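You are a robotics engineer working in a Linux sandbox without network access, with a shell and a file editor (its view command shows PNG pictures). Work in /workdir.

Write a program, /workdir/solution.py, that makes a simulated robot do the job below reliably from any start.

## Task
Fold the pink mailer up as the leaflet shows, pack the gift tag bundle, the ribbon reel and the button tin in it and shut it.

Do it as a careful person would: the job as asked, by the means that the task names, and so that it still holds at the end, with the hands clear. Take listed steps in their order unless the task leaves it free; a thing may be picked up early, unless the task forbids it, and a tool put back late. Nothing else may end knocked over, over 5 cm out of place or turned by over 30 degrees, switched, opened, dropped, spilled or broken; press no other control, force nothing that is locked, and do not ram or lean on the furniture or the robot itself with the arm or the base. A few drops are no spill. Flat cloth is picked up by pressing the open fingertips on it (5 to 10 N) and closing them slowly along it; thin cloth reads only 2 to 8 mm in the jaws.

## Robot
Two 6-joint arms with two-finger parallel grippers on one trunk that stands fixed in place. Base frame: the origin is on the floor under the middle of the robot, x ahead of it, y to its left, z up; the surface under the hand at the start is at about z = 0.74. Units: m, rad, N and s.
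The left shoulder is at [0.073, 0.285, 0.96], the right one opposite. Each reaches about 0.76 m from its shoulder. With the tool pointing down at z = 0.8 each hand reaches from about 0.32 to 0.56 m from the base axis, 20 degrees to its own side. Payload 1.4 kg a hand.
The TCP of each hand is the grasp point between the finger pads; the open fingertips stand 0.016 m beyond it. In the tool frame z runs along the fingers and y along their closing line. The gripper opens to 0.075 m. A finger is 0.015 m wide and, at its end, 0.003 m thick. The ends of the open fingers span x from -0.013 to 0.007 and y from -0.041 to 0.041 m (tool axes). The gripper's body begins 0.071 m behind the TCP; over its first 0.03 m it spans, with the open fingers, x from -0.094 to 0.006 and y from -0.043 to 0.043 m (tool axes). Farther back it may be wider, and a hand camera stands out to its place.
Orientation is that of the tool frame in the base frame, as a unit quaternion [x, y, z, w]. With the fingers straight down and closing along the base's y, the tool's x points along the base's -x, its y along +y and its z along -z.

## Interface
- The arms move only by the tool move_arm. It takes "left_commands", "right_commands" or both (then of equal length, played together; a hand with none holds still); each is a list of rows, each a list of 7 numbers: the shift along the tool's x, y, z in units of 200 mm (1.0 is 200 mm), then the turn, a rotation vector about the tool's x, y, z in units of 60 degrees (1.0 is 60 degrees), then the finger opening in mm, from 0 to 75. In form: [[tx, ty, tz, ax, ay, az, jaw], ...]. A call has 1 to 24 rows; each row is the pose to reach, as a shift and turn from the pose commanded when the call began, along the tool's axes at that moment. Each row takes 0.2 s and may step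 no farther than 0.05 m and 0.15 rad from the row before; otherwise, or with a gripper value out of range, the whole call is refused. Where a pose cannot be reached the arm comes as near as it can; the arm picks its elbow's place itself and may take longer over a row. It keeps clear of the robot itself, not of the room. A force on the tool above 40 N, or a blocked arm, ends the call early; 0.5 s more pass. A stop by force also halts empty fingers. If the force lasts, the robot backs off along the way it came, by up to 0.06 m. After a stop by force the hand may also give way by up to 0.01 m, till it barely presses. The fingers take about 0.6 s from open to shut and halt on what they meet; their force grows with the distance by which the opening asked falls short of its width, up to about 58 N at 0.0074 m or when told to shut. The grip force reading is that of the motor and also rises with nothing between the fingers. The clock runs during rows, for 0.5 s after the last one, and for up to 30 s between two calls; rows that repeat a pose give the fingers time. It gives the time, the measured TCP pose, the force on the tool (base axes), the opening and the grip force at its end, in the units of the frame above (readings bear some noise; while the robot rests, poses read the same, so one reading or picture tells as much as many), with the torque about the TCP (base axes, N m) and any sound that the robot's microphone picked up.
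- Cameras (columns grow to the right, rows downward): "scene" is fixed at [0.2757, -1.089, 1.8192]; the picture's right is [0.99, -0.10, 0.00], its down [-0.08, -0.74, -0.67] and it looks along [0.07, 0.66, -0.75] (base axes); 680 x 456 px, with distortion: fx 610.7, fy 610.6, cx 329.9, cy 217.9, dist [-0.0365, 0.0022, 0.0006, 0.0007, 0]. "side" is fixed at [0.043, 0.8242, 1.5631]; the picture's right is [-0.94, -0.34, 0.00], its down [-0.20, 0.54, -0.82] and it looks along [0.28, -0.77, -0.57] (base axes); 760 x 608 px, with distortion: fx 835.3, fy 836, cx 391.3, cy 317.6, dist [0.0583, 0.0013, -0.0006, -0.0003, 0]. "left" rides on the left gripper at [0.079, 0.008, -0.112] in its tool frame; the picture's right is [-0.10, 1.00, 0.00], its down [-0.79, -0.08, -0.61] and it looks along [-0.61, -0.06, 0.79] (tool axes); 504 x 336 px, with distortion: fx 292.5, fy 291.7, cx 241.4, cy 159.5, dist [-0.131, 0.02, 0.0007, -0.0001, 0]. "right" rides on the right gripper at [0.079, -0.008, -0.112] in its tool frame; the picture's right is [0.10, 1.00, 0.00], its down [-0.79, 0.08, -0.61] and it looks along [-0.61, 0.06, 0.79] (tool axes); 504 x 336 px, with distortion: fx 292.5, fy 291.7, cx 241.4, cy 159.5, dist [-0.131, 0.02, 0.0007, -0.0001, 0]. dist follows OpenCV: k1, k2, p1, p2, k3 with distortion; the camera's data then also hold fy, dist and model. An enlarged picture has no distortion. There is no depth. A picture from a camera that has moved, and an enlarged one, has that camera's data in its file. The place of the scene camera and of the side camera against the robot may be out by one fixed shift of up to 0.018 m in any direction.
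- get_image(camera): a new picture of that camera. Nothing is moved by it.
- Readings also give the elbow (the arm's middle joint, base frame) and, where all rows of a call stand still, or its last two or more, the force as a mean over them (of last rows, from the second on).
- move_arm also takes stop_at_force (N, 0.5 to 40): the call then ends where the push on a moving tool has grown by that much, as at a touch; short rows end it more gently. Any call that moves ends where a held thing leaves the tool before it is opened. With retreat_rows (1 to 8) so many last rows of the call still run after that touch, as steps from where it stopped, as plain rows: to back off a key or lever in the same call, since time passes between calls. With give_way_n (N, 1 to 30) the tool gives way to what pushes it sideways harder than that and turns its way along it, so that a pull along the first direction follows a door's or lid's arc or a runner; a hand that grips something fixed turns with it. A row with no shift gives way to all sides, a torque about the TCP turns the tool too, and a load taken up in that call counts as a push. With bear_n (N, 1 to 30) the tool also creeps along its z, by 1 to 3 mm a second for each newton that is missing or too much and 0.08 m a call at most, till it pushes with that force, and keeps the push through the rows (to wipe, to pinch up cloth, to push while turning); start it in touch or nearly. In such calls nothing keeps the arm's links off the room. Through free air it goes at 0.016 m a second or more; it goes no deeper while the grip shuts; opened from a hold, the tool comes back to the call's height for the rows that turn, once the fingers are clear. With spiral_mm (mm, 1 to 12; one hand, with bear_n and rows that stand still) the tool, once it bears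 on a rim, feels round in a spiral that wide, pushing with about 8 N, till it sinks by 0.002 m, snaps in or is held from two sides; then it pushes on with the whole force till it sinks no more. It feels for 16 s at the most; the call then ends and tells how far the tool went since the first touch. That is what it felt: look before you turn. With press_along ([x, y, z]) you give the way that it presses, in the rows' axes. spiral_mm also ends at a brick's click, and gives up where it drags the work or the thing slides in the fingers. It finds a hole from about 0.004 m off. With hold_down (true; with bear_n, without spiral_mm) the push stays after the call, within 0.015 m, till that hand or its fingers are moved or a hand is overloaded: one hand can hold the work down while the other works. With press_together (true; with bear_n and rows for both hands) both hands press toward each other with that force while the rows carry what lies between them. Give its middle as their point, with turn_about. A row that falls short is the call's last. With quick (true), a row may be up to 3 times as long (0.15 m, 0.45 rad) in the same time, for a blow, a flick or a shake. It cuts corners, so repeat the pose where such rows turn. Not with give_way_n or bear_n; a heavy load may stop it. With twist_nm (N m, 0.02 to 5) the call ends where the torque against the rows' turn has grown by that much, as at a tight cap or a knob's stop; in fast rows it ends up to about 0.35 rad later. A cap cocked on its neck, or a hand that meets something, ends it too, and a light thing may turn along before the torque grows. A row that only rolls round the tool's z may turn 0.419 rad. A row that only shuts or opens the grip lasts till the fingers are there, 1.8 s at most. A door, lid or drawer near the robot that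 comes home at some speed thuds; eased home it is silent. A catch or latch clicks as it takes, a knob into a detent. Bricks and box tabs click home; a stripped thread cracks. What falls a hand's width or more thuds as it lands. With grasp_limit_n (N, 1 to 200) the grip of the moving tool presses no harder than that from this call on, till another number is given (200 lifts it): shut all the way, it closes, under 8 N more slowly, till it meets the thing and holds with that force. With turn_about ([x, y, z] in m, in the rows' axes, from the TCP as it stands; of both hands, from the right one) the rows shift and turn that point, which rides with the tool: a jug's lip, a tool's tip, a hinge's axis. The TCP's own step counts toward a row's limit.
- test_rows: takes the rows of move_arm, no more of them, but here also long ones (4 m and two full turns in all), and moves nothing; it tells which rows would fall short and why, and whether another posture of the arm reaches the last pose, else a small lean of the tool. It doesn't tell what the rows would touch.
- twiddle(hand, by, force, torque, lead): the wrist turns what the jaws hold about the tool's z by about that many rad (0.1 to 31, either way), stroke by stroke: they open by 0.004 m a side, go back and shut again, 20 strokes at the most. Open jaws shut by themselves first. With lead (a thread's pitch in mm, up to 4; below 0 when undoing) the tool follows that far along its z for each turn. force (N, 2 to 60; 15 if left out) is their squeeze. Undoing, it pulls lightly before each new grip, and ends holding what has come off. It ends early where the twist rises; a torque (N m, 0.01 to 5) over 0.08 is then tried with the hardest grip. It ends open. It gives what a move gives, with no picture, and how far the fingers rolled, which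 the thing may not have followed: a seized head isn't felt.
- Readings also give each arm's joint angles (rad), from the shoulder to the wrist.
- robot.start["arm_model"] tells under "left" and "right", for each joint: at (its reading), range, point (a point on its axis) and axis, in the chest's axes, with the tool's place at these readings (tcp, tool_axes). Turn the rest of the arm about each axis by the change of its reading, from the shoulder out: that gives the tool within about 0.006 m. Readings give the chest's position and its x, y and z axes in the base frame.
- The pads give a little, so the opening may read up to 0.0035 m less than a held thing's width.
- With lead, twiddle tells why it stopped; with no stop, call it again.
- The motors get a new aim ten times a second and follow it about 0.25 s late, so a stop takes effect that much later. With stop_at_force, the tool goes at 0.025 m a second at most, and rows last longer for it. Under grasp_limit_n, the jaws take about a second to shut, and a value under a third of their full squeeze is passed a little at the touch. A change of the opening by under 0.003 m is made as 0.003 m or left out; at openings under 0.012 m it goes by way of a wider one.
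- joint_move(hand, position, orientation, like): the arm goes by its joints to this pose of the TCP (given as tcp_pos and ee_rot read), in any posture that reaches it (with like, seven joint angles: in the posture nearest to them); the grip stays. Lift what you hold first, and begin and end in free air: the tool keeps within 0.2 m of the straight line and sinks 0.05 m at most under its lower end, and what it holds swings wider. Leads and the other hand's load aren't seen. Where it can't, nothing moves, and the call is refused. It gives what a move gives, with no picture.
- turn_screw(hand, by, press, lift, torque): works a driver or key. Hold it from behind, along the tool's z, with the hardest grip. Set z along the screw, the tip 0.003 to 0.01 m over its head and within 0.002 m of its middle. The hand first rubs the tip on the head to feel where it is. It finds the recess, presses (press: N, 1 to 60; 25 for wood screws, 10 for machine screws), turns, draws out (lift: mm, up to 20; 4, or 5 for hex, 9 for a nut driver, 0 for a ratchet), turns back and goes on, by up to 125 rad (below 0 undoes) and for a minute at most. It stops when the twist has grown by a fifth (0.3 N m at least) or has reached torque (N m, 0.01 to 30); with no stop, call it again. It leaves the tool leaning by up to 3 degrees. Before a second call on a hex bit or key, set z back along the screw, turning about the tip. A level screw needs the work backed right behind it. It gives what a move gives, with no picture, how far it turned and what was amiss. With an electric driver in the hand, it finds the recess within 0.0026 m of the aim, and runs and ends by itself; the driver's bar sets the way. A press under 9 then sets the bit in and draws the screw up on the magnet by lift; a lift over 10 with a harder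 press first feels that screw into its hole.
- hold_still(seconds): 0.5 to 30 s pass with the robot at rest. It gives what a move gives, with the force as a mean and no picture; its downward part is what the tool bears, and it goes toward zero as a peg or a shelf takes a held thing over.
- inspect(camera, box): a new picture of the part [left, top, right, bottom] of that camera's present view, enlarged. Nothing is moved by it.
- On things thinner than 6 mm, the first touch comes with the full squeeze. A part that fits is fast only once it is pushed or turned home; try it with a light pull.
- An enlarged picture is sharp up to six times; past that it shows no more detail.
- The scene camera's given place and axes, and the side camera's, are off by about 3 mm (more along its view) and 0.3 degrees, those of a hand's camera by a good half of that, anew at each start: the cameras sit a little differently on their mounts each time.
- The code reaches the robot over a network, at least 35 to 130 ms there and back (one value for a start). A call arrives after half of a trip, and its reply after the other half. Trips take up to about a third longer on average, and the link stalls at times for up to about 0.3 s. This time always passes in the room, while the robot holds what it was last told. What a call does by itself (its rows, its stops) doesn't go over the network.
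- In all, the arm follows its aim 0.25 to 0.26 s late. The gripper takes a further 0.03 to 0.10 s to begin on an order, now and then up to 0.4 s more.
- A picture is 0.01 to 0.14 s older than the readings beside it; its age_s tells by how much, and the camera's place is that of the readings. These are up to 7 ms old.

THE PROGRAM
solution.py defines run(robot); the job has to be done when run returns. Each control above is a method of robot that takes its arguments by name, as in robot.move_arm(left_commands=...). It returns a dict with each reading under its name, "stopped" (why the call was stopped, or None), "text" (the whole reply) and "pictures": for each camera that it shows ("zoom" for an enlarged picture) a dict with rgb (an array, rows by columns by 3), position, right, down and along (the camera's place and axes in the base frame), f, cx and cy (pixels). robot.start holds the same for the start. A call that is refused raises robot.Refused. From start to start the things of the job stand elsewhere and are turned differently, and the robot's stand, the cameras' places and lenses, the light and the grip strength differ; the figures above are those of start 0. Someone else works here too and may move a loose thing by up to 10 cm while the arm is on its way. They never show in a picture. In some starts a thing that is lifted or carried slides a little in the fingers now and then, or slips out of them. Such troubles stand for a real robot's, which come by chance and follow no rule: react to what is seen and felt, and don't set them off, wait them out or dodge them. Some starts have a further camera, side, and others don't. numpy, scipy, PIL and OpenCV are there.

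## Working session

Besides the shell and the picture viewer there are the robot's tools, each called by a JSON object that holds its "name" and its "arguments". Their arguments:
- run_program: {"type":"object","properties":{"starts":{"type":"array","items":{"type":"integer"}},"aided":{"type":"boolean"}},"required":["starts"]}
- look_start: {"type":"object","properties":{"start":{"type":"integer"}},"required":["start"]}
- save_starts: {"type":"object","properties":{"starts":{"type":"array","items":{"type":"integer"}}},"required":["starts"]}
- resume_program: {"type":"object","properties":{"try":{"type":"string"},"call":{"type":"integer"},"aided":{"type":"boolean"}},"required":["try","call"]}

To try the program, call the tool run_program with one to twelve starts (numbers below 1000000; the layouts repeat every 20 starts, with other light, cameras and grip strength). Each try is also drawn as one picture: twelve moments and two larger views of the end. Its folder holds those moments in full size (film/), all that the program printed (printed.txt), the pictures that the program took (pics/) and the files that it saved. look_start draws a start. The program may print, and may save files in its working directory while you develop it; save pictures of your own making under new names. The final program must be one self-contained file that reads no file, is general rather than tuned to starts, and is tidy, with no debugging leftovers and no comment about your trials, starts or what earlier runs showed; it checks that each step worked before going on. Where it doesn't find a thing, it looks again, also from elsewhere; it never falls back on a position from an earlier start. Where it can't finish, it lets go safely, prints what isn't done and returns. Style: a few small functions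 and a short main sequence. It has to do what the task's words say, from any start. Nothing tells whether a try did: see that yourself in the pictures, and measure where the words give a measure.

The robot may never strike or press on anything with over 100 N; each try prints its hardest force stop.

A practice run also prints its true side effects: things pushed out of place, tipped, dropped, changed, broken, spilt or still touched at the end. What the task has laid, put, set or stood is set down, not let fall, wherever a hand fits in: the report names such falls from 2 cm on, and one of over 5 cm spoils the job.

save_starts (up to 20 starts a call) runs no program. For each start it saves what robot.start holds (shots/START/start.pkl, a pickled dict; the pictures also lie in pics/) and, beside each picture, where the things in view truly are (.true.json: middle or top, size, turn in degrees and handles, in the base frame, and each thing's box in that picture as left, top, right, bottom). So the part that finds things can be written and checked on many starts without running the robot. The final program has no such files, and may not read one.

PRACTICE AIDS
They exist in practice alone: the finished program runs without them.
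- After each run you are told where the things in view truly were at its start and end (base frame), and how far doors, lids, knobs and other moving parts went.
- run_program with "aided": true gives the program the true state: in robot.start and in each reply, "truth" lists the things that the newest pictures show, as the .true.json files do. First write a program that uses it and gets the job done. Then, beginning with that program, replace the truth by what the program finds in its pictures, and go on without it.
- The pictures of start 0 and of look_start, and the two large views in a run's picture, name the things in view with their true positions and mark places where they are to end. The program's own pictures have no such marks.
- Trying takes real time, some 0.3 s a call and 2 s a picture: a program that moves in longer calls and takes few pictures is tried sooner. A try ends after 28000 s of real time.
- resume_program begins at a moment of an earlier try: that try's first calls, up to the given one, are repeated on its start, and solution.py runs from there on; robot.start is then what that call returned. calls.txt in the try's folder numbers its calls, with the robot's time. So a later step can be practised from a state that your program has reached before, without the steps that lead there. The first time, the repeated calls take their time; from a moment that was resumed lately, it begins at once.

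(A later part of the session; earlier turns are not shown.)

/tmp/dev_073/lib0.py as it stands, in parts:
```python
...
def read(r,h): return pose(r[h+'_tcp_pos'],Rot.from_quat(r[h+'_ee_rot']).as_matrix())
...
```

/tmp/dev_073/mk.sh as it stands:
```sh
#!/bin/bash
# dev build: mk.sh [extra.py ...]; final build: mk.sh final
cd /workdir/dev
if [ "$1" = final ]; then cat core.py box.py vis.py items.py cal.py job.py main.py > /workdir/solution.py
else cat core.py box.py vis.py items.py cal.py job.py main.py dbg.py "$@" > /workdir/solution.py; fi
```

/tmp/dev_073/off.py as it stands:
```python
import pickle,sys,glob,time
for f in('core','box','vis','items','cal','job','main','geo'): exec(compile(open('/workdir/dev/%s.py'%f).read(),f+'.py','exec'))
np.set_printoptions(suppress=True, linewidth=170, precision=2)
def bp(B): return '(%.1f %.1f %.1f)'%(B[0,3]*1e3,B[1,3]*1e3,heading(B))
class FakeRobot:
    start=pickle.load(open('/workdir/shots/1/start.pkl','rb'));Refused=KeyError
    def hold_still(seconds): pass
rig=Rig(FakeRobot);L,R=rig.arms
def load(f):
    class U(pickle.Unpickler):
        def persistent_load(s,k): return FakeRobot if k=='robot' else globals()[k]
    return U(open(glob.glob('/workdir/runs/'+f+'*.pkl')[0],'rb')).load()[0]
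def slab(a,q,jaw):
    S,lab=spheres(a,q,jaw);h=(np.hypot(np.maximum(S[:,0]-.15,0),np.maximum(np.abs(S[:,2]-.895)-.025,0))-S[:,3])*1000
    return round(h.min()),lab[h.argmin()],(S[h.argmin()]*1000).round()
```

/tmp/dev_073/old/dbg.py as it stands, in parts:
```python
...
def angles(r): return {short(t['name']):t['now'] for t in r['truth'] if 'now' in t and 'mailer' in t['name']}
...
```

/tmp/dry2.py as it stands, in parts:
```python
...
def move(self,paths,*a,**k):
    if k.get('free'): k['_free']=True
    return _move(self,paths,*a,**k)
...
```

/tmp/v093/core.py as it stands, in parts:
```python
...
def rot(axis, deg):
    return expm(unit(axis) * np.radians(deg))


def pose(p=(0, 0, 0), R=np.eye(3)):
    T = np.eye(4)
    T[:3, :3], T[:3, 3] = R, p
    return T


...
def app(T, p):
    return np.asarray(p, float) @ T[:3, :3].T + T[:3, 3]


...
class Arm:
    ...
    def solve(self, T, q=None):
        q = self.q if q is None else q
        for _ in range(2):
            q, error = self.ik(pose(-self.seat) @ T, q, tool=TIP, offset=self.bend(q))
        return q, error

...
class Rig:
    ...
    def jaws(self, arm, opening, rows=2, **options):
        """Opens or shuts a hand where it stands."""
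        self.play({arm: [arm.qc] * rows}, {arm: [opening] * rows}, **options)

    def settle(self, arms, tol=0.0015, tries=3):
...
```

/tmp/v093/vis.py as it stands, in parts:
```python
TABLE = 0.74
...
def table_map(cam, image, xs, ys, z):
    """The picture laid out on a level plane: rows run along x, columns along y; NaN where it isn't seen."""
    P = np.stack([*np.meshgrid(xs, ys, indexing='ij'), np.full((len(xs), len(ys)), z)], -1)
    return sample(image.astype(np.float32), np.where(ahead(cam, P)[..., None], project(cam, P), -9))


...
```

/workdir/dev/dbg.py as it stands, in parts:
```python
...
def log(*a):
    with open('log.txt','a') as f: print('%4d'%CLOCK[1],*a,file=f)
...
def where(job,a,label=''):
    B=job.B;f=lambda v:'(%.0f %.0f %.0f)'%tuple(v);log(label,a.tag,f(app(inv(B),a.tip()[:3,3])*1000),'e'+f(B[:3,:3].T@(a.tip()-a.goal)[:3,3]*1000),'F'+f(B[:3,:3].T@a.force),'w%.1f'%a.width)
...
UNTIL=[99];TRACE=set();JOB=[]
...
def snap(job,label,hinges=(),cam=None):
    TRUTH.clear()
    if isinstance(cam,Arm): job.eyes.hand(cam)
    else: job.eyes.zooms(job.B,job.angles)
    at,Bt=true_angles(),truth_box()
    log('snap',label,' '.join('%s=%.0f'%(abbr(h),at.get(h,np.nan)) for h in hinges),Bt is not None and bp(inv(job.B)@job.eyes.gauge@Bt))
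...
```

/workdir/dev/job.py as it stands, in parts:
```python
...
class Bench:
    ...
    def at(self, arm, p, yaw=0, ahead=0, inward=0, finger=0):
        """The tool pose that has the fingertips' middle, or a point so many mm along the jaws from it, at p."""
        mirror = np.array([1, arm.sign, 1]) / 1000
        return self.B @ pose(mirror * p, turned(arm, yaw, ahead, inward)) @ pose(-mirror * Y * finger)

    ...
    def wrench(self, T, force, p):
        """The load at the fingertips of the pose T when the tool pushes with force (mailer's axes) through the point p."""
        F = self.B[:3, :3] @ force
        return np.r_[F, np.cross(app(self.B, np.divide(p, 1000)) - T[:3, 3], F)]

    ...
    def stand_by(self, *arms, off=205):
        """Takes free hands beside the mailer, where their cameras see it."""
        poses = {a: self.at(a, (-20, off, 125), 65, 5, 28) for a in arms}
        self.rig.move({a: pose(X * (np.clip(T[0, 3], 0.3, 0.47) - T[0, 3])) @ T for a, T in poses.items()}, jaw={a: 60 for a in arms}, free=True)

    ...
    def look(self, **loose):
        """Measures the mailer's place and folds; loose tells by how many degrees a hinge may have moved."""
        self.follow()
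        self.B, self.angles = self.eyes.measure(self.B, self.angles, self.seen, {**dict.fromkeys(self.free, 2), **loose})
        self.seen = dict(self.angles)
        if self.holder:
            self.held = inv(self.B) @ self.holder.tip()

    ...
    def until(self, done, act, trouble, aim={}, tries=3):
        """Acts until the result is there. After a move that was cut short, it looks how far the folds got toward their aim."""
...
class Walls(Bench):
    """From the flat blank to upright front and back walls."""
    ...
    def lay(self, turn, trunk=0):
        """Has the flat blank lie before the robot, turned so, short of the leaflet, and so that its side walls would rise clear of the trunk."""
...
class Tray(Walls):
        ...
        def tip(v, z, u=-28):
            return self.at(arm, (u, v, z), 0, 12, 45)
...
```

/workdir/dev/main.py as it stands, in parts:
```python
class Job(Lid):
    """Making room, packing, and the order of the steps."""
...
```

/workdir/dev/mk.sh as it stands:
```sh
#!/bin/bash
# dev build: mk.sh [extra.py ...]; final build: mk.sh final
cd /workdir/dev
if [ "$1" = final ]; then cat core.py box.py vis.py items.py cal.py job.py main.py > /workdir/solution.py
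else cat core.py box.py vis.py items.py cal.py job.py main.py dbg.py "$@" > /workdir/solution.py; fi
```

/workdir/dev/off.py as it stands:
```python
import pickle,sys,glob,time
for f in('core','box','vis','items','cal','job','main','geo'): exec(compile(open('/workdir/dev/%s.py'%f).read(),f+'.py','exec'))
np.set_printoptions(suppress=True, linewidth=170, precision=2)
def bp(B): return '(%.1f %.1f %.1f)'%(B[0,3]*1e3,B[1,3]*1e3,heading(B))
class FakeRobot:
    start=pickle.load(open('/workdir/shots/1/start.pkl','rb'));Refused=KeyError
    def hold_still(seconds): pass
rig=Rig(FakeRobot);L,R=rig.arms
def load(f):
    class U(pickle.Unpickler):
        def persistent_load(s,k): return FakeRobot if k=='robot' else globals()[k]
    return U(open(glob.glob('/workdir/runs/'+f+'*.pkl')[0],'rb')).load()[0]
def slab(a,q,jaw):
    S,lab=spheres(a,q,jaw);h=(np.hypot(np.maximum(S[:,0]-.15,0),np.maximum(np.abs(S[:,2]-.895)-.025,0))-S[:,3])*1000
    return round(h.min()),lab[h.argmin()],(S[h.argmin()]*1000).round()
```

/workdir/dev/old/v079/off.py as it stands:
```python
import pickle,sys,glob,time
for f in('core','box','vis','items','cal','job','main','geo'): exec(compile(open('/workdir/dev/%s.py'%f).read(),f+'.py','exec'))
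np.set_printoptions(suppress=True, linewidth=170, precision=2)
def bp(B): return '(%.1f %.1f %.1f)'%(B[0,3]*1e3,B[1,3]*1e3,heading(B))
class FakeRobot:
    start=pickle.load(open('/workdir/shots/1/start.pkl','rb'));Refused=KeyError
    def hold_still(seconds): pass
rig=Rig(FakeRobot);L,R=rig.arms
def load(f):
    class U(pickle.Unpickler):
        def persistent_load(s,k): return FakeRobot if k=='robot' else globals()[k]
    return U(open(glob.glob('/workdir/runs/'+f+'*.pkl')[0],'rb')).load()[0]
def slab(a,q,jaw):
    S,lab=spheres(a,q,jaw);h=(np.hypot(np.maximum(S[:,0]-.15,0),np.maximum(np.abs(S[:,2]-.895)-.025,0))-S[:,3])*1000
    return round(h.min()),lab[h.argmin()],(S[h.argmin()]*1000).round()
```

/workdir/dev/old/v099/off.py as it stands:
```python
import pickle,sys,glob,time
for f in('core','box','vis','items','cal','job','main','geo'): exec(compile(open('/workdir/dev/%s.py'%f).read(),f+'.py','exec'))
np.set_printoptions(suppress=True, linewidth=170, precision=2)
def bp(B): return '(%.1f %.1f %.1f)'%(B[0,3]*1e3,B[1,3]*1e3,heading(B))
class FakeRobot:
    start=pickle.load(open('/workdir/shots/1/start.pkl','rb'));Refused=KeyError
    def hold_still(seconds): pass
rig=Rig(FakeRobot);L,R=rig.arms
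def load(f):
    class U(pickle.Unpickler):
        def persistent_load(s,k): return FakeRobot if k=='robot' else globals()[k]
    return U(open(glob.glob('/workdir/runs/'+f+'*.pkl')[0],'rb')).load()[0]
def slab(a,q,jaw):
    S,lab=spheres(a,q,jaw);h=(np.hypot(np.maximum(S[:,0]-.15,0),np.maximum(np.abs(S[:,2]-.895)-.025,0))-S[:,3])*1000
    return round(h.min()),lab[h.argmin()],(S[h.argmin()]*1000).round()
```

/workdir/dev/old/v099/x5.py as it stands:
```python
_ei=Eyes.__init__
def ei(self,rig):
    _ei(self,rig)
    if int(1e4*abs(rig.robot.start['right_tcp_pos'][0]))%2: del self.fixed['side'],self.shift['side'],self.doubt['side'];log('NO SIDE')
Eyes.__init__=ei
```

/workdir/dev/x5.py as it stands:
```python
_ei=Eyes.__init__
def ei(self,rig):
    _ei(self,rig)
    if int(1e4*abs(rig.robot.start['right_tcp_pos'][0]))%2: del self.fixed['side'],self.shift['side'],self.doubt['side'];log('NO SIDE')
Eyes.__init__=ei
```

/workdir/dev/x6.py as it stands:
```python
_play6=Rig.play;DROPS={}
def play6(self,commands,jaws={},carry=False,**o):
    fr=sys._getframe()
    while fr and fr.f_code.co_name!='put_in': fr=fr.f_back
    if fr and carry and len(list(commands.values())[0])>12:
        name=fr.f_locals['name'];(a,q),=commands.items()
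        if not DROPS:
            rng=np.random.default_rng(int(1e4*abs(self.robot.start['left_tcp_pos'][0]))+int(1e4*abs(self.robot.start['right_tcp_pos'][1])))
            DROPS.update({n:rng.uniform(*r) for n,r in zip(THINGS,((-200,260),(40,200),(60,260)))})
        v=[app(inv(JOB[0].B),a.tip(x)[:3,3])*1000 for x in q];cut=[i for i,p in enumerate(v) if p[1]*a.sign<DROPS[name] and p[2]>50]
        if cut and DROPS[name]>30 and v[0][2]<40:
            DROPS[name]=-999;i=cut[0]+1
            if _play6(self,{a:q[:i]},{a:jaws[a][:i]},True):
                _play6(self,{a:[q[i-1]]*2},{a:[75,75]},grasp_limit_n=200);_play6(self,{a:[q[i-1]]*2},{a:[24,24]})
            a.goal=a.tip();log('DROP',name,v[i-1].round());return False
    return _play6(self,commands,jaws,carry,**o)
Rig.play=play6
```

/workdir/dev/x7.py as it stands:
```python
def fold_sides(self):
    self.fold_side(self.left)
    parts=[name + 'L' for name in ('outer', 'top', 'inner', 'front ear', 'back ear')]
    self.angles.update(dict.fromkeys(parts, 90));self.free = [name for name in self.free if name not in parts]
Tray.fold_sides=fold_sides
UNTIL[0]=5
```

View /tmp/a.png

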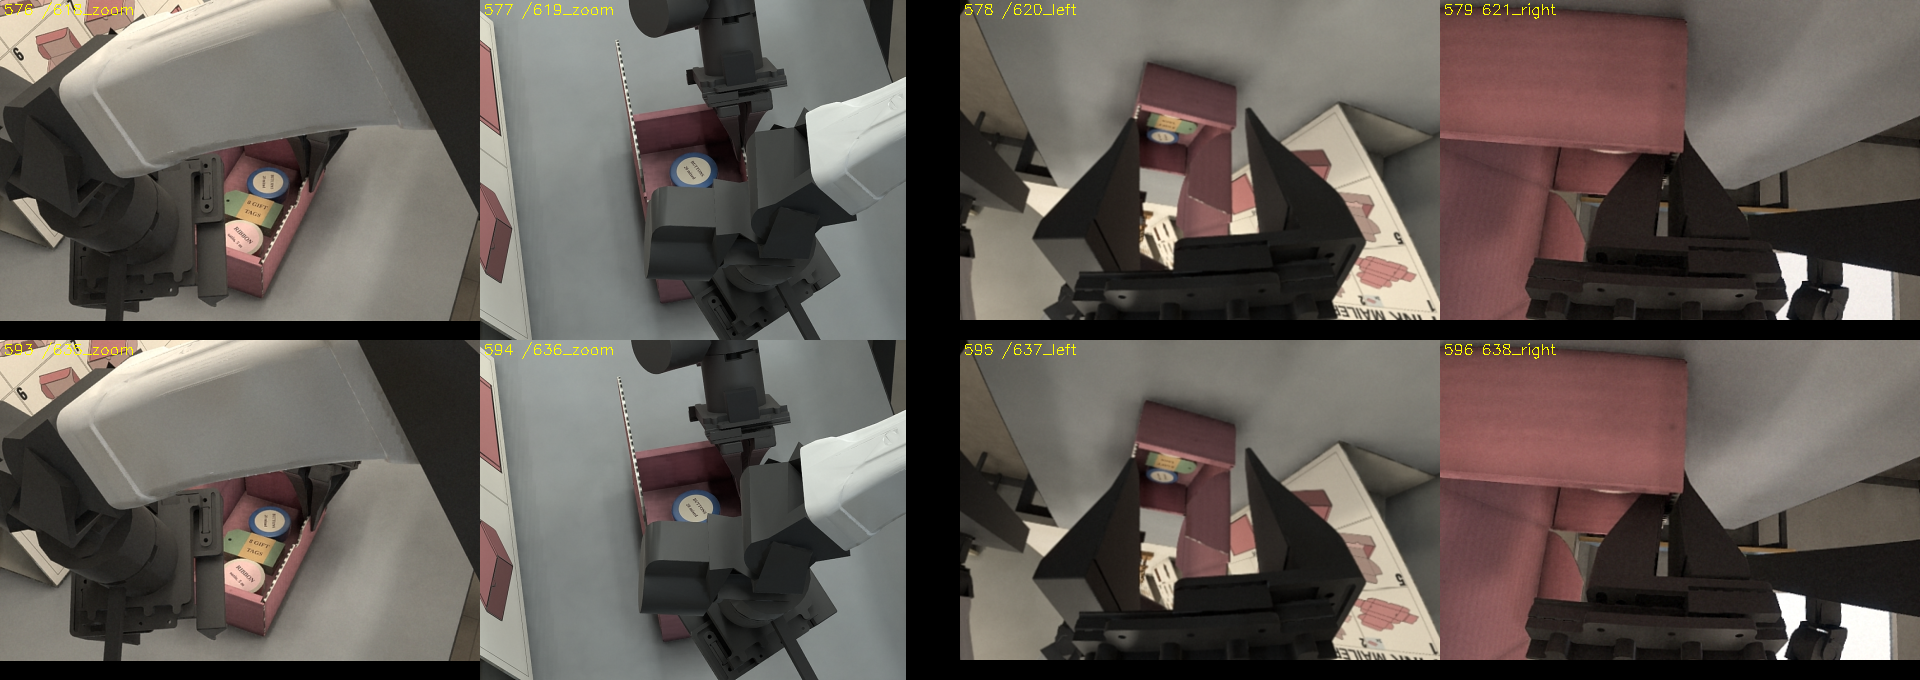

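```bash
cd /workdir/runs; for f in 08[8-9]*/log.txt 09*/log.txt; do grep "look fold_wing" $f | grep -o "w[LR]=[-0-9?]*/[-0-9?]*" | tr '\n' ' '; echo -n "| "; done | sed 's/w//g' | tr -s '| '; echo; grep -h "look fold_wing" 09*/log.txt | grep -o "err([^)]*)" | tr '\n' ' ' | cut -c1-2500
```

```text
L=98/98 R=98/98 | L=98/98 R=98/98 | L=96/97 R=99/98 | | | L=93/98 R=104/98 | L=97/98 R=97/98 | L=99/97 R=98/98 | L=98/98 R=98/98 | L=97/98 R=98/98 | | L=96/96 R=99/98 | | | | | L=96/98 R=98/? | L=98/98 R=96/98 | L=99/98 R=98/98 | L=101/98 R=95/98 | L=93/? R=98/98 | L=97/? R=99/? | L=104/98 R=98/98 | | L=97/98 R=100/98 | L=96/? R=98/? | | L=99/? R=96/97 | L=96/? R=96/98 | L=111/98 L=109/98 R=97/98 | L=99/98 R=98/98 | L=97/97 R=99/98 | L=97/98 R=96/98 | L=93/? R=94/98 | L=94/97 R=98/98 | L=95/? R=104/? | L=93/98 R=98/98 | | L=96/95 R=97/97 | | L=96/? R=94/98 | L=96/95 R=100/98 | | L=100/98 R=98/98 | L=99/98 R=98/98 | L=97/97 R=103/98 | L=108/98 L=105/98 R=89/98 | L=99/98 R=97/97 | | L=97/97 R=101/98 | | L=98/? R=96/97 | | | | L=99/98 R=95/98 | L=98/95 R=99/98 | L=99/97 R=97/97 | L=96/98 R=100/98 | L=96/? R=97/97 | L=98/97 R=96/98 | L=104/98 R=95/98 | L=95/96 R=98/98 | L=95/? R=99/98 | L=98/? R=96/98 | L=98/? R=97/? | L=98/98 R=99/? | 
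err(0.0 0.6 -0.6) err(0.2 -1.2 -0.0) err(0.3 0.4 -0.2) err(0.3 -0.6 -0.1) err(1.2 0.7 -0.0) err(0.9 -0.2 0.6) err(-0.0 0.7 0.8) err(0.7 -1.5 0.2) err(0.0 0.3 -0.6) err(0.5 -1.4 0.4) err(0.3 0.3 0.1) err(0.2 -2.8 0.1) err(-0.4 0.1 -0.2) err(0.3 -1.0 -0.2) err(0.1 -1.2 -0.0) err(0.1 -2.8 -0.3) err(0.7 -0.9 -0.4) err(1.0 -2.2 -0.0) err(0.7 1.6 0.6) err(0.5 -1.0 -0.1) err(0.8 3.0 -0.1) err(0.8 -1.9 -0.2) err(0.0 0.8 -0.7) err(0.1 -0.2 -0.7) err(0.7 1.3 0.4) err(-0.2 -0.4 0.6) err(0.1 0.2 0.7) err(0.2 -0.9 0.6) err(1.2 2.1 0.1) err(1.2 0.1 0.3) err(0.6 0.7 0.1) err(0.7 -0.4 -0.3) err(-0.1 1.4 -0.2) err(-0.4 -1.1 0.4) err(2.6 1.1 -0.1) err(3.0 -1.0 0.4) err(-1.3 0.8 -0.6) err(1.1 -2.4 -0.0) err(-0.5 1.0 -0.7) err(0.5 -1.6 -0.2) err(-0.4 1.0 -0.6) err(0.2 -1.3 -0.5) err(-0.2 2.1 0.7) err(0.6 -0.4 0.3) err(-0.0 0.8 1.0) err(0.2 -0.0 0.3) err(0.8 0.8 -0.3) err(0.2 -0.4 -0.1) err(-0.5 1.3 -0.6) err(-0.1 -1.5 -0.5) err(0.7 1.2 -0.8) err(0.3 -1.5 -0.6) err(0.5 -1.4 0.4) err(1.2 -5.2 -0.1) err(-0.2 0.7 0.7) err(0.7 -2.0 0.5) err(-0.0 5.0 -0.1) err(0.4 -1.8 0.6) err(0.3 1.7 -0.2) err(0.4 -0.9 0.5) err(0.9 0.4 0.2) err(0.4 -1.0 0.4) err(-0.1 -0.2 0.4) err(-0.0 -1.0 0.2) err(0.7 1.0 -0.7) err(-0.1 -2.1 -0.2) err(0.5 1.3 -0.6) err(1.1 -3.4 0.3) err(0.2 -0.8 -0.0) err(1.1 -2.6 -0.7) err(0.2 0.3 0.1) err(0.8 -0.8 -0.4) err(-0.2 -0.6 0.0) err(0.4 -2.7 0.0) err(-0.5 1.1 0.2) err(0.4 -1.2 -0.2) err(-0.1 0.4 0.8) err(0.5 -3.0 0.5) err(-0.5 3.1 -0.2) err(0.5 -0.9 0.2) err(1.9 -0.4 0.2) err(0.3 -2.9 -0.6) 
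```

View /workdir/runs/100_start5009/film.png

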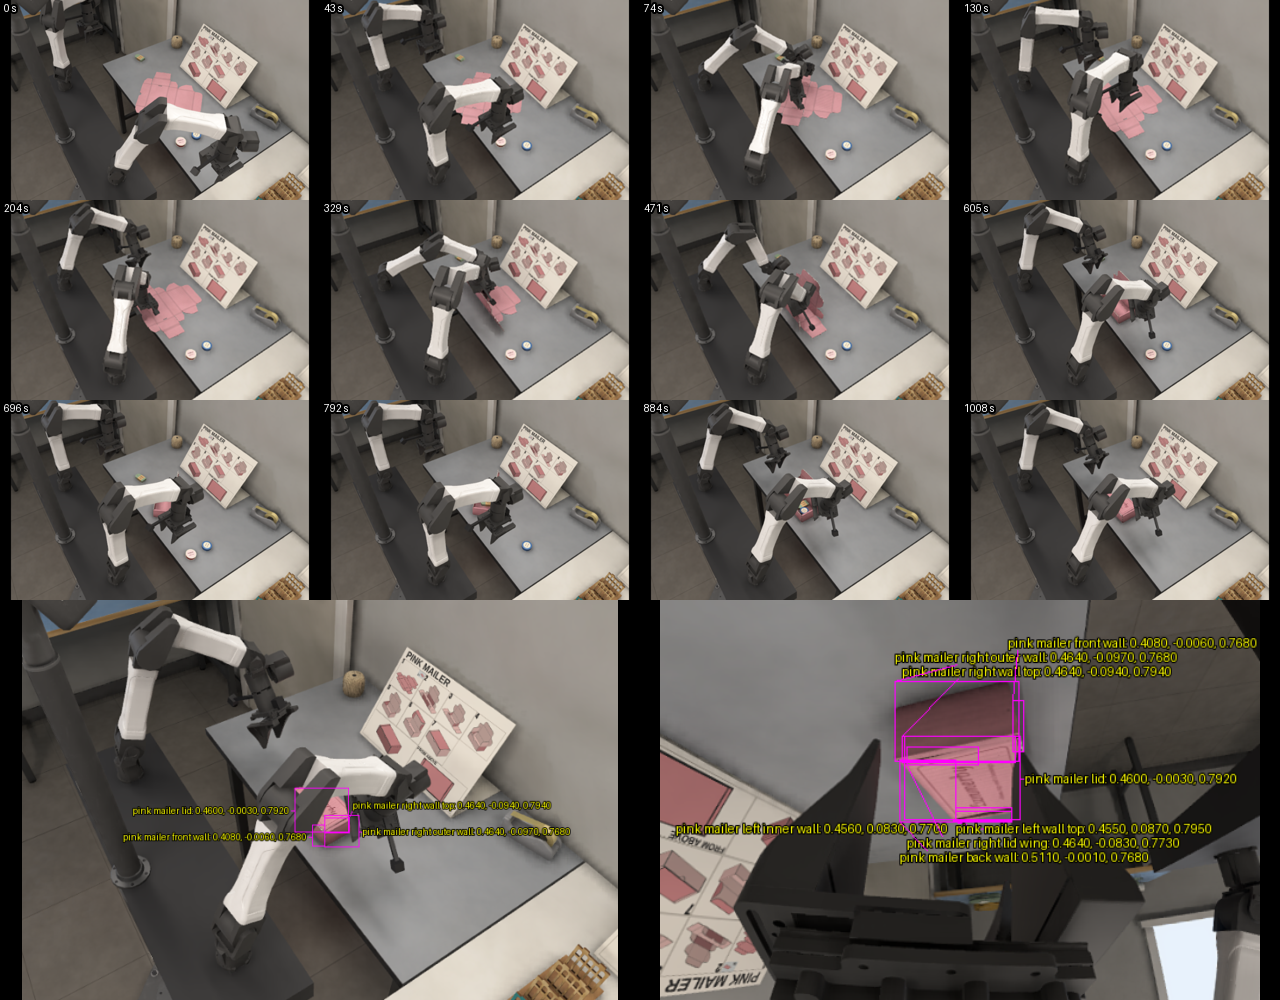

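```bash
cd /workdir/runs; python3 - <<'E'
import glob,re
for d in ['100_start5009','100_start5006','100_start5004']:
    L=[l.split() for l in open(d+'/calls.txt')]
    s=''.join({'inspect':'i','get_image':'g','move_arm':'m','hold_still':'h','joint_move':'j'}.get(l[3],'?') for l in L if len(l)>3)
    s=re.sub(r'i+ggg{3,4}i+gg',lambda m:' F%d '%m.start(),s) if 0 else s
    out='';
    for m in re.finditer(r'(i+gg(g{3,4}i+gg)?)|(m+)|(.)',s):
        out+=(' %s%d '%('F' if m[2] else 'L',m.start()+1) if m[1] else 'm%d'%len(m[3]) if m[3] else m[4])
    print(d,out,'\n')
E
```

```text
100_start5009 m1ggggm1ggm1ggm1ggm1 L16 ggm1ggggm1gm7ggggm1gm7ggggm1 L54 m6 L64 m1 L69 m6 L79 m1ggm1ggm1ggm1ggm1ggm1ggm1iim2 L106 m11 L121 m1 L126 m11 L141 m1 L146 m6 L156 m1 L161 m11 L176 m1 L181 m11 L196 m1 L201 m6 L211 m1 L216 m9 L229 m1 L234 m10 L248 m12 F264 m6hm3 L286 m9hm4 L304  L308 m7 L319 m5hm4hm3 L337 m3 L344 m7 L355 m5hm4hm3 L373 m4 L381 m21 F406 m3 F421 m7 L440 m18 F462 m3 L477 m3 L484 m2ggggm1gm6ggggm1gm15 L523 m1gm2ggggm1gm18 L555 m1gm2ggggm1gm14 L583 m1gm2 L591 m7 L602 m10hm2 L619 m3 F626 m7 L645 m9hm2 F661 m22 L695 m12 F711 m1ggm1 

100_start5006 m1ggggm1ggm1ggm1ggm1 L16 ggm1ggggm1gm7ggggm1 L41 m7 L52 m1ggm1ggm1ggm1ggm1ggm1ggm1iim2 L79 m6 F89 m1 L102 m7 L113 m2 L119 m11 L134 m2 L140 m9 L153 m2 L159 m11 L174 m2 L180 m10 L194 m12 L210 m6hm3 L224 m9hm4 L242  L246 m7 L257 m5hm5hm3 L276 m3 L283 m7 L294 m5hm5hm3 F313 m4 L329 m20 F353 m3 L368 m7 F379 m21 F412 m3 F427 m3 L442 m2ggggm1gm15 L469 m1gm2ggggm1gm18 L501 m1gm2ggggm1gm17 L532 m1gm2 L540 m7 F551 m10hm2 F576 m2hm2 F593 m3 F608 m7 L627 m9hm2 L643 m23 F670 m12 L694 m1ggm1 L702 m12 L718 m1ggm1 L726 m12 L742 m1ggm1 L750 m12 L766 m1ggm1 L774 m12 L790 m1ggm1 L798 m8 

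100_start5004 m1ggggm1ggm1ggm1ggm1 L16 ggm1ggggm1gm7ggggm1gm7ggggm1 L54 m6 L64 m1ggm1ggm1ggm1ggm1ggm1ggm1iim2 L91 m10 L105 m14 L123 m6hm3 L137 m9hm4 L155  L159 m7 L170 m5hm7hm3 L191 m3 L198 m7 L209 m6hm7hm3 L231 m4 L239 m20 L263 m3 L270 m7 L281 m21 L306 m3 L313 m3 L320 m2ggggm1gm16 L348 m1gm2ggggm1gm17 L379 m1gm2ggggm1gm17 L410 m1gm2 L418 m7 L429 m10hm2 L446 m3 L453 m7 L464 m9hm2 L480 m22 L506 m12 L522 m1ggm1 
```

```bash
cd /workdir/runs; for f in 088*/log.txt 09[349]*/log.txt; do n=$(grep -c "look flip_front/look.*front=" $f); [ $n -gt 1 ] && (echo $f $n; grep "look flip_front/look.*front=" $f | cut -c1-140); done; echo; for f in 088*/log.txt 09[349]*/log.txt; do grep -c "look flip_front/look.*front=" $f; done | sort | uniq -c;  grep -h "look flip_front/look.*front=" 09[349]*/log.txt | grep -o "front=[^ ]*" | tr '\n' ' '
```

```text
088_start142/log.txt 2
 169 look flip_front/look (337.0 -5.8 44.0) moved(-4.9 -0.4 -0.5) err(0.4 0.0 -0.2) front=4/3
 190 look flip_front/look (336.7 -5.6 43.7) err(1.0 -0.3 -0.4) front=13/13
088_start145/log.txt 2
 162 look flip_front/look (365.0 0.6 46.4) moved(-4.6 -0.5 -0.4) err(-0.3 0.8 -0.1) front=3/4
 180 look flip_front/look (365.9 0.4 46.3) err(0.3 0.1 0.8) front=13/14
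088_start158/log.txt 2
 140 look flip_front/look (319.0 7.2 43.3) moved(-4.4 1.5 -0.6) err(-0.3 -0.3 -0.5) front=5/5
 158 look flip_front/look (323.4 12.9 43.1) moved(7.8 1.9 -0.2) err(0.5 -0.2 -0.7) front=13/13
093_start149/log.txt 5
 141 look flip_front/look (432.3 1.3 -6.4) moved(-7.2 0.3 -0.9) err(-0.5 0.7 0.1) front=0/?
 159 look flip_front/look (426.2 2.5 -7.0) moved(-5.9 0.1 -0.5) err(0.5 -0.0 0.5) front=0/?
 178 look flip_front/look (421.0 2.9 -7.6) moved(-5.0 -0.4 -0.5) err(0.2 0.3 -0.1) front=1/?
 213 look flip_front/look (431.4 2.0 -4.4) moved(-5.6 -0.1 -0.4) err(-0.3 0.4 0.1) front=3/?
 233 look flip_front/look (436.5 2.3 -4.1) moved(5.3 0.3 0.3) err(-0.2 0.8 0.3) front=13/?
093_start161/log.txt 2
  94 look flip_front/look (415.4 -1.0 -4.8) moved(-4.9 -1.2 -0.5) err(0.9 0.3 0.5) front=8/?
 112 look flip_front/look (415.6 -1.2 -5.0) err(1.0 0.1 0.3) front=15/?
093_start166/log.txt 2
 116 look flip_front/look (368.4 -4.5 48.7) moved(-4.6 -0.2 -0.4) err(0.3 -0.2 0.4) front=7/7
 135 look flip_front/look (371.7 -2.1 48.9) moved(4.2 -0.6 0.2) err(-0.0 -0.8 0.5) front=15/16
093_start167/log.txt 2
 109 look flip_front/look (424.0 -13.3 -5.0) moved(-9.1 0.0 -0.8) err(-0.2 0.4 0.2) front=8/?
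 129 look flip_front/look (422.0 -14.4 -5.4) err(-0.2 0.3 -0.2) front=17/?
093_start168/log.txt 2
  84 look flip_front/look (404.8 -1.8 -1.9) moved(-9.8 -1.8 -0.8) err(0.4 0.1 0.2) front=6/?
 113 look flip_front/look (418.6 -0.7 -3.1) err(0.2 0.2 0.0) front=12/?
093_start178/log.txt 2
 120 look flip_front/look (324.9 -3.8 45.5) err(-1.4 -1.0 0.2) front=8/8
 139 look flip_front/look (327.1 0.8 45.6) moved(5.1 2.3 0.1) err(-0.9 -0.7 0.3) front=14/14
094_start168/log.txt 2
  85 look flip_front/look (407.9 -3.4 -0.9) moved(-6.5 -2.5 -0.4) err(0.4 1.4 -0.4) front=5/?
 103 look flip_front/look (406.6 -3.5 -1.1) err(0.1 0.3 -0.5) front=12/?
094_start189/log.txt 3
 132 look flip_front/look (428.6 2.4 -4.8) moved(-7.9 0.2 -1.0) err(0.4 0.4 0.1) front=0/?
 151 look flip_front/look (424.8 3.0 -5.1) err(-0.3 -0.1 -0.3) front=1/?
 170 look flip_front/look (424.8 3.6 -5.1) err(-0.3 -0.5 -0.3) front=10/?
099_start216/log.txt 2
 102 look flip_front/look (376.2 -1.3 -4.2) moved(-7.6 -0.7 -0.6) err(0.9 -0.5 -0.6) front=6/?
 120 look flip_front/look (377.7 -2.2 -4.1) err(0.4 -0.5 -0.6) front=13/?
099_start229/log.txt 2
 114 look flip_front/look (432.7 1.8 -5.4) moved(-4.9 -0.8 -0.5) err(0.0 1.2 -0.5) front=1/?
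 131 look flip_front/look (432.9 1.4 -5.2) err(0.3 0.9 -0.3) front=14/?
099_start230/log.txt 2
 135 look flip_front/look (348.1 -3.7 45.4) err(0.2 -0.6 0.1) front=3/3
 153 look flip_front/look (350.1 -2.9 45.4) err(0.8 -0.1 -0.0) front=14/14

      4 0
     30 1
     12 2
      1 3
      1 5
front=9/? front=0/? front=0/? front=1/? front=3/? front=13/? front=11/? front=8/? front=15/? front=7/7 front=15/16 front=8/? front=17/? front=6/? front=12/? front=12/12 front=11/12 front=12/? front=8/8 front=14/14 front=5/? front=12/? front=11/? front=10/? front=11/? front=12/12 front=14/? front=13/? front=14/14 front=0/? front=1/? front=10/? front=10/? front=10/? front=11/? front=10/? front=10/? front=11/? front=13/13 front=6/? front=13/? front=10/? front=12/13 front=8/? front=11/? front=1/? front=14/? front=3/3 front=14/14 
```

```bash
cd /workdir/runs; for f in 08[4-9]*/log.txt 09[349]*/log.txt; do s=${f#*start}; s=${s%/*}; l=$(grep "look flip_front/look.*front=" $f | head -1 | cut -c26-140); [ -n "$l" ] && echo "L$((s%20)) $l"; done | sed 's/err([^)]*)//' | sort -t'(' -k2 -n | awk '{printf "%s\n",$0}' | tail -42; cd ../dev; cat > /tmp/t.py <<'E'
exec(open('/workdir/dev/off.py').read())
job=Job(FakeRobot);L,R=job.rig.arms
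for x in(.38,.40,.42,.435,.45,.465):
    job.B=pose([x,0,TABLE],rot(Z,-3));o=[]
    for tilt in(10,20,25,30):
        T=job.at(R,(-39,45,2),90,-tilt,0,31);q,e=R.solve(T,R.rest);o.append(round(tilt-np.degrees(e[1])))
    print(x,o)
E
python3 /tmp/t.py
```

```text
L5  (365.0 0.6 46.4) moved(-4.6 -0.5 -0.4)  front=3/4
L6  (368.4 -4.5 48.7) moved(-4.6 -0.2 -0.4)  front=7/7
L11  (368.7 -1.6 -2.7)  front=13/?
L15  (372.2 -10.0 41.9)  front=13/13
L4  (372.2 4.6 -4.4) moved(-8.5 -0.8 -0.6)  front=12/?
L0  (375.3 -1.8 -3.3)  front=10/?
L3  (375.8 2.5 -3.0) moved(-10.6 -0.7 -1.2)  front=12/?
L16  (376.2 -1.3 -4.2) moved(-7.6 -0.7 -0.6)  front=6/?
L0  (376.3 -2.5 -4.5)  front=11/?
L4  (376.8 3.2 -4.0)  front=13/?
L3  (379.2 4.7 -3.2)  front=14/?
L19  (379.3 4.5 -4.1) moved(-10.2 -0.8 -0.9)  front=3/?
L13  (379.7 5.3 -6.2) moved(-6.2 -1.2 -0.4)  front=4/?
L0  (380.2 3.6 -5.0)  front=13/?
L4  (380.7 3.0 -4.2)  front=12/?
L16  (381.6 1.4 -3.8) moved(-8.6 -0.5 -0.8)  front=12/?
L13  (382.0 2.9 -5.5) moved(-4.8 -0.8 -0.5)  front=10/?
L16  (384.6 -1.6 -3.9) moved(-4.1 -1.1 -0.2)  front=11/?
L16  (385.9 -2.8 -2.9)  front=10/?
L15  (386.6 -6.5 44.0)  front=11/12
L19  (386.7 1.9 -3.3) moved(-5.5 -1.5 -0.6)  front=8/?
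L13  (387.8 1.3 -7.6)  front=13/?
L15  (393.6 -4.0 48.5)  front=9/10
L8  (404.8 -1.8 -1.9) moved(-9.8 -1.8 -0.8)  front=6/?
L12  (407.1 -1.3 -0.7) moved(-8.5 -2.6 -0.8)  front=11/?
L8  (407.9 -3.4 -0.9) moved(-6.5 -2.5 -0.4)  front=5/?
L12  (411.1 -2.3 0.6) moved(-7.5 -1.8 -1.3)  front=10/?
L14  (411.3 -8.0 -1.6)  front=10/?
L1  (412.0 1.4 -5.4) moved(-10.0 -2.0 -0.9)  front=11/?
L14  (412.7 -6.7 -1.4)  front=11/?
L1  (415.4 -1.0 -4.8) moved(-4.9 -1.2 -0.5)  front=8/?
L14  (415.7 -10.0 1.8)  front=10/?
L8  (416.7 2.9 -2.6)  front=11/?
L8  (416.9 -1.4 -2.1)  front=9/?
L17  (418.7 -0.6 -5.2)  front=10/?
L17  (423.5 -1.4 -4.7)  front=10/?
L7  (424.0 -13.3 -5.0) moved(-9.1 0.0 -0.8)  front=8/?
L12  (425.3 -3.6 1.1)  front=10/?
L7  (425.6 -14.7 -5.3) moved(-7.9 -1.1 0.2)  front=9/?
L9  (428.6 2.4 -4.8) moved(-7.9 0.2 -1.0)  front=0/?
L9  (432.3 1.3 -6.4) moved(-7.2 0.3 -0.9)  front=0/?
L9  (432.7 1.8 -5.4) moved(-4.9 -0.8 -0.5)  front=1/?
0.38 [10, 20, 25, 30]
0.4 [10, 20, 25, 29]
0.42 [10, 20, 25, 27]
0.435 [10, 20, 24, 25]
0.45 [10, 20, 22, 23]
0.465 [10, 19, 20, 21]
```

```bash
cd /workdir/runs; cat > /tmp/t.py <<'E'
exec(open('/workdir/dev/off.py').read())
import json
ims=[]
for f in ('100_start5009/pics/000_scene','100_start5009/pics/003_side','099_start229/pics/000_scene','099_start229/pics/000_side'):
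    try: c=json.load(open('/workdir/runs/'+f+'.json'))
    except Exception as e: print(e);continue
    c['rgb']=cv2.imread('/workdir/runs/'+f+'.png')
    c={**c,**{k:np.array(c[k]) for k in('position','right','down','along')}}
    if 'f' not in c: c['f']=c['fx']
    xs,ys=np.arange(.25,.85,.002),np.arange(-.5,.5,.002)
    im=np.nan_to_num(table_map(c,c['rgb'],xs,ys,.74)).astype(np.uint8)
    for x in(.3,.35,.75): im[int((x-.25)/.002+.5),::4]=(0,255,255)
    ims.append(im[::-1,::-1])
cv2.imwrite('/tmp/a.png',np.hstack(ims))
E
python3 /tmp/t.py
```

```text
(no output)
```

View /tmp/a.png

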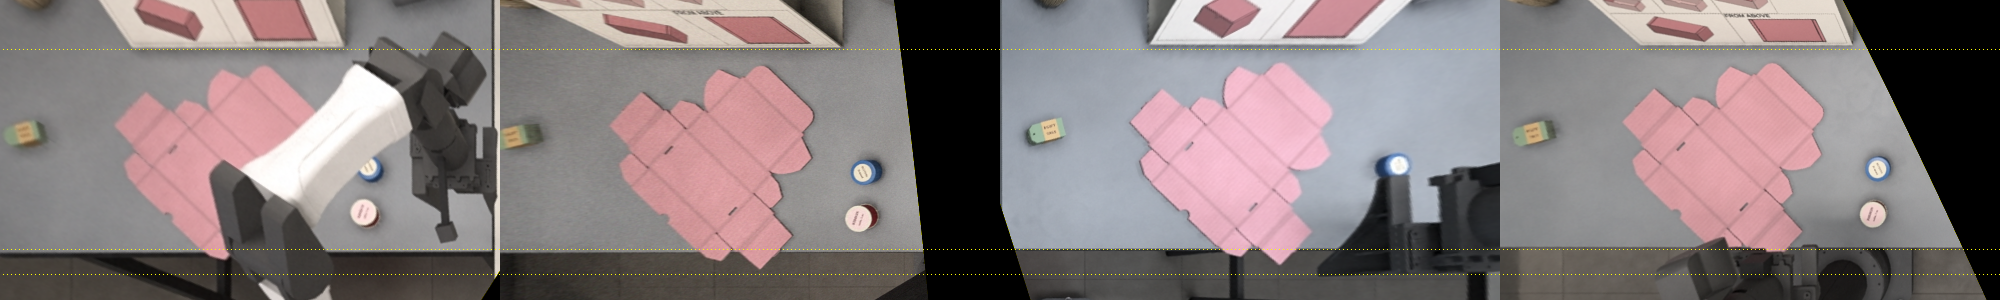

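```bash
cd /workdir/runs; for f in 09[349]*/log.txt; do s=${f%/*}; echo "$s drag=$(grep -c 'look drag/look' $f) flip=$(grep -c 'look flip_front/look.*front=' $f) base=$(grep -c 'look raise_base/look' $f) front=$(grep -c 'look fold_front/look' $f) back=$(grep -c 'look fold_back/look' $f) ears=$(grep -c 'look fold_ears/look\|look fold/look' $f) side=$(grep -c 'look fold_side/look' $f) stow=$(grep -c 'CK.* stow' $f) wing=$(grep -c 'look fold_wing/look' $f) low=$(grep -c 'CK.*lower_lid' $f) repinch=$(grep -c 'look pinch/look' $f) halt=$(grep -c 'look until\|STOP.*force\|out of reach' $f) $(tail -1 $f | cut -c6-12)"; done | awk '{o=$1; split("drag flip base front back ears side stow wing low repinch halt",k," "); split("3 1 1 1 1 2 2 3 2 1 0 0",n," "); for(i=1;i<=12;i++){split($(i+1),a,"="); if(a[2]>n[i]) o=o" "$(i+1)}; print o, $14}'; cd ../dev;  cat > /tmp/t.py <<'E'
exec(open('/workdir/dev/off.py').read())
job=Job(FakeRobot);L,R=job.rig.arms
for x,psi,arm,v in((.39,45,L,-27),(.42,45,L,-27),(.44,45,L,-27),(.44,35,L,-27),(.44,30,L,-45),(.44,20,R,60),(.44,-35,R,-27),(.44,-45,R,-27)):
    job.B=pose([x,0,TABLE],rot(Z,psi));o=[]
    for tilt in(-4,10,20,25,30):
        T=job.at(arm,(-39,v,2),90,-tilt,0,31);q,e=arm.solve(T,arm.rest);o.append(round(tilt-np.degrees(e[1])))
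    print(x,psi,arm.tag,o,app(job.B,[-.114,v*arm.sign/1000,0]).round(3))
E
python3 /tmp/t.py
```

```text
093_start147 done
093_start149 drag=6 flip=5 stow=4 halt=2 done
093_start160 done
093_start161 flip=2 stow=4 done
093_start163 halt=1 done
093_start166 drag=6 flip=2 done
093_start167 flip=2 halt=1 done
093_start168 drag=4 flip=2 stow=7 halt=1 FAILED
093_start170 drag=4 done
093_start175 drag=6 halt=2 done
093_start176 stow=5 halt=1 FAILED
093_start178 drag=10 flip=2 halt=1 done
094_start168 drag=4 flip=2 done
094_start176 done
094_start180 done
094_start181 done
094_start182 drag=4 done
094_start183 stow=5 halt=2 done
094_start184 done
094_start185 drag=6 done
094_start189 drag=4 flip=3 stow=4 done
094_start192 side=4 FAILED
094_start194 done
094_start198 FAILED
099_start211 low=4 FAILED
099_start212 done
099_start213 done
099_start214 done
099_start215 drag=6 done
099_start216 flip=2 done
099_start217 stow=4 done
099_start218 drag=6 stow=4 done
099_start219 halt=1 done
099_start228 stow=4 done
099_start229 drag=4 flip=2 stow=4 done
099_start230 drag=6 flip=2 done
0.39 45 L [-4, 10, 20, 25, 30] [ 0.33 -0.1   0.74]
0.42 45 L [-5, 9, 19, 23, 27] [ 0.36 -0.1   0.74]
0.44 45 L [-9, 5, 14, 19, 24] [ 0.38 -0.1   0.74]
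0.44 35 L [-4, 3, 15, 19, 20] [ 0.36 -0.09  0.74]
0.44 30 L [-7, 2, 10, 14, 18] [ 0.36 -0.1   0.74]
0.44 20 R [-4, 10, 20, 21, 21] [ 0.35 -0.1   0.74]
0.44 -35 R [-4, 7, 10, 16, 22] [0.36 0.09 0.74]
0.44 -45 R [-7, 7, 14, 20, 23] [0.38 0.1  0.74]
```

```bash
cd /workdir/dev; cat > x8.py <<'E'
VAR=(int(os.getcwd().rsplit('start',1)[-1].split('/')[0])//20)%4 if 'start' in os.getcwd() else 0
def flip_front(self):
    def place(z, tilt, width=72):
        return self.at(arm, (-39, v, z), 90, -tilt, 0, width / 2)
    def press(T):
        return self.wrench(T, -17 * Z, (-39, v * arm.sign, 0))
    def note(l):
        where(self,arm,l+' tilt %.1f'%np.degrees(np.arcsin(-arm.tip()[:3,2]@self.B[:3,0])));snap(self,l,('front',))
    rig, (arm, v) = self.rig, (self.right, 45)
    t0=(-4,0,-4,-8)[VAR]
    if VAR==2: self.station=.462
    self.lay(-3)
    rig.move({arm: [place(80, t0), place(30, t0)]}, jaw={arm: 72}, free=True)
    self.look()
    rig.move({arm: [place(30, t0), place(16, t0)]})
    rig.settle([arm])
    rig.move({arm: place(2, t0)}, step=0.006)
    rig.move({arm: arm.goal}, push={arm: press(arm.goal)});note('pressed')
    rig.jaws(arm, 0, grasp_limit_n=9);note('squeezed')
    path = [place(2, tilt, 62) for tilt in (*range(t0+2,0,2), *range(0, 31, 3))]
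    rig.move({arm: path}, push={arm: [press(T) for T in path]}, wait=2, grasp_limit_n=13);note('tilted')
    rig.jaws(arm, arm.width + 8, 1)
    rig.move({arm: [arm.goal, arm.goal @ pose([0, 0, -0.03]), place(80, 15, 66)]}, step=0.02, grasp_limit_n=200)
    self.stand_by(arm)
    self.angles['front'] = max(self.angles['front'], 10)
    self.look(front=10)
Walls.flip_front=flip_front
def fold_walls(self):
    log('VAR',VAR,os.getcwd());self.until(lambda: self.angles['front']>9, self.flip_front, 'no flip', {'front': 20}, 3)
Walls.fold_walls=fold_walls
UNTIL[0]=2
E
./mk.sh x8.py; grep -h VAR ../runs/*/log.txt | head -3; grep -n "getcwd\|start\[" x5.py x6.py x7.py
```

```text
x5.py:4:    if int(1e4*abs(rig.robot.start['right_tcp_pos'][0]))%2: del self.fixed['side'],self.shift['side'],self.doubt['side'];log('NO SIDE')
x6.py:8:            rng=np.random.default_rng(int(1e4*abs(self.robot.start['left_tcp_pos'][0]))+int(1e4*abs(self.robot.start['right_tcp_pos'][1])))
```

```bash
cd /workdir/dev; python3 - <<'E'
s=open('x8.py').read().split('\n',1)[1]
s=s.replace("    t0=(-4","    VAR=self.var;t0=(-4").replace("    log('VAR',VAR,os.getcwd());","    self.var=int(self.rig.robot.start['pictures']['scene']['rgb'].sum())%4;log('VAR',self.var,os.getcwd());")
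open('x8.py','w').write(s)
E
./mk.sh x8.py
```

```text
(no output)
```

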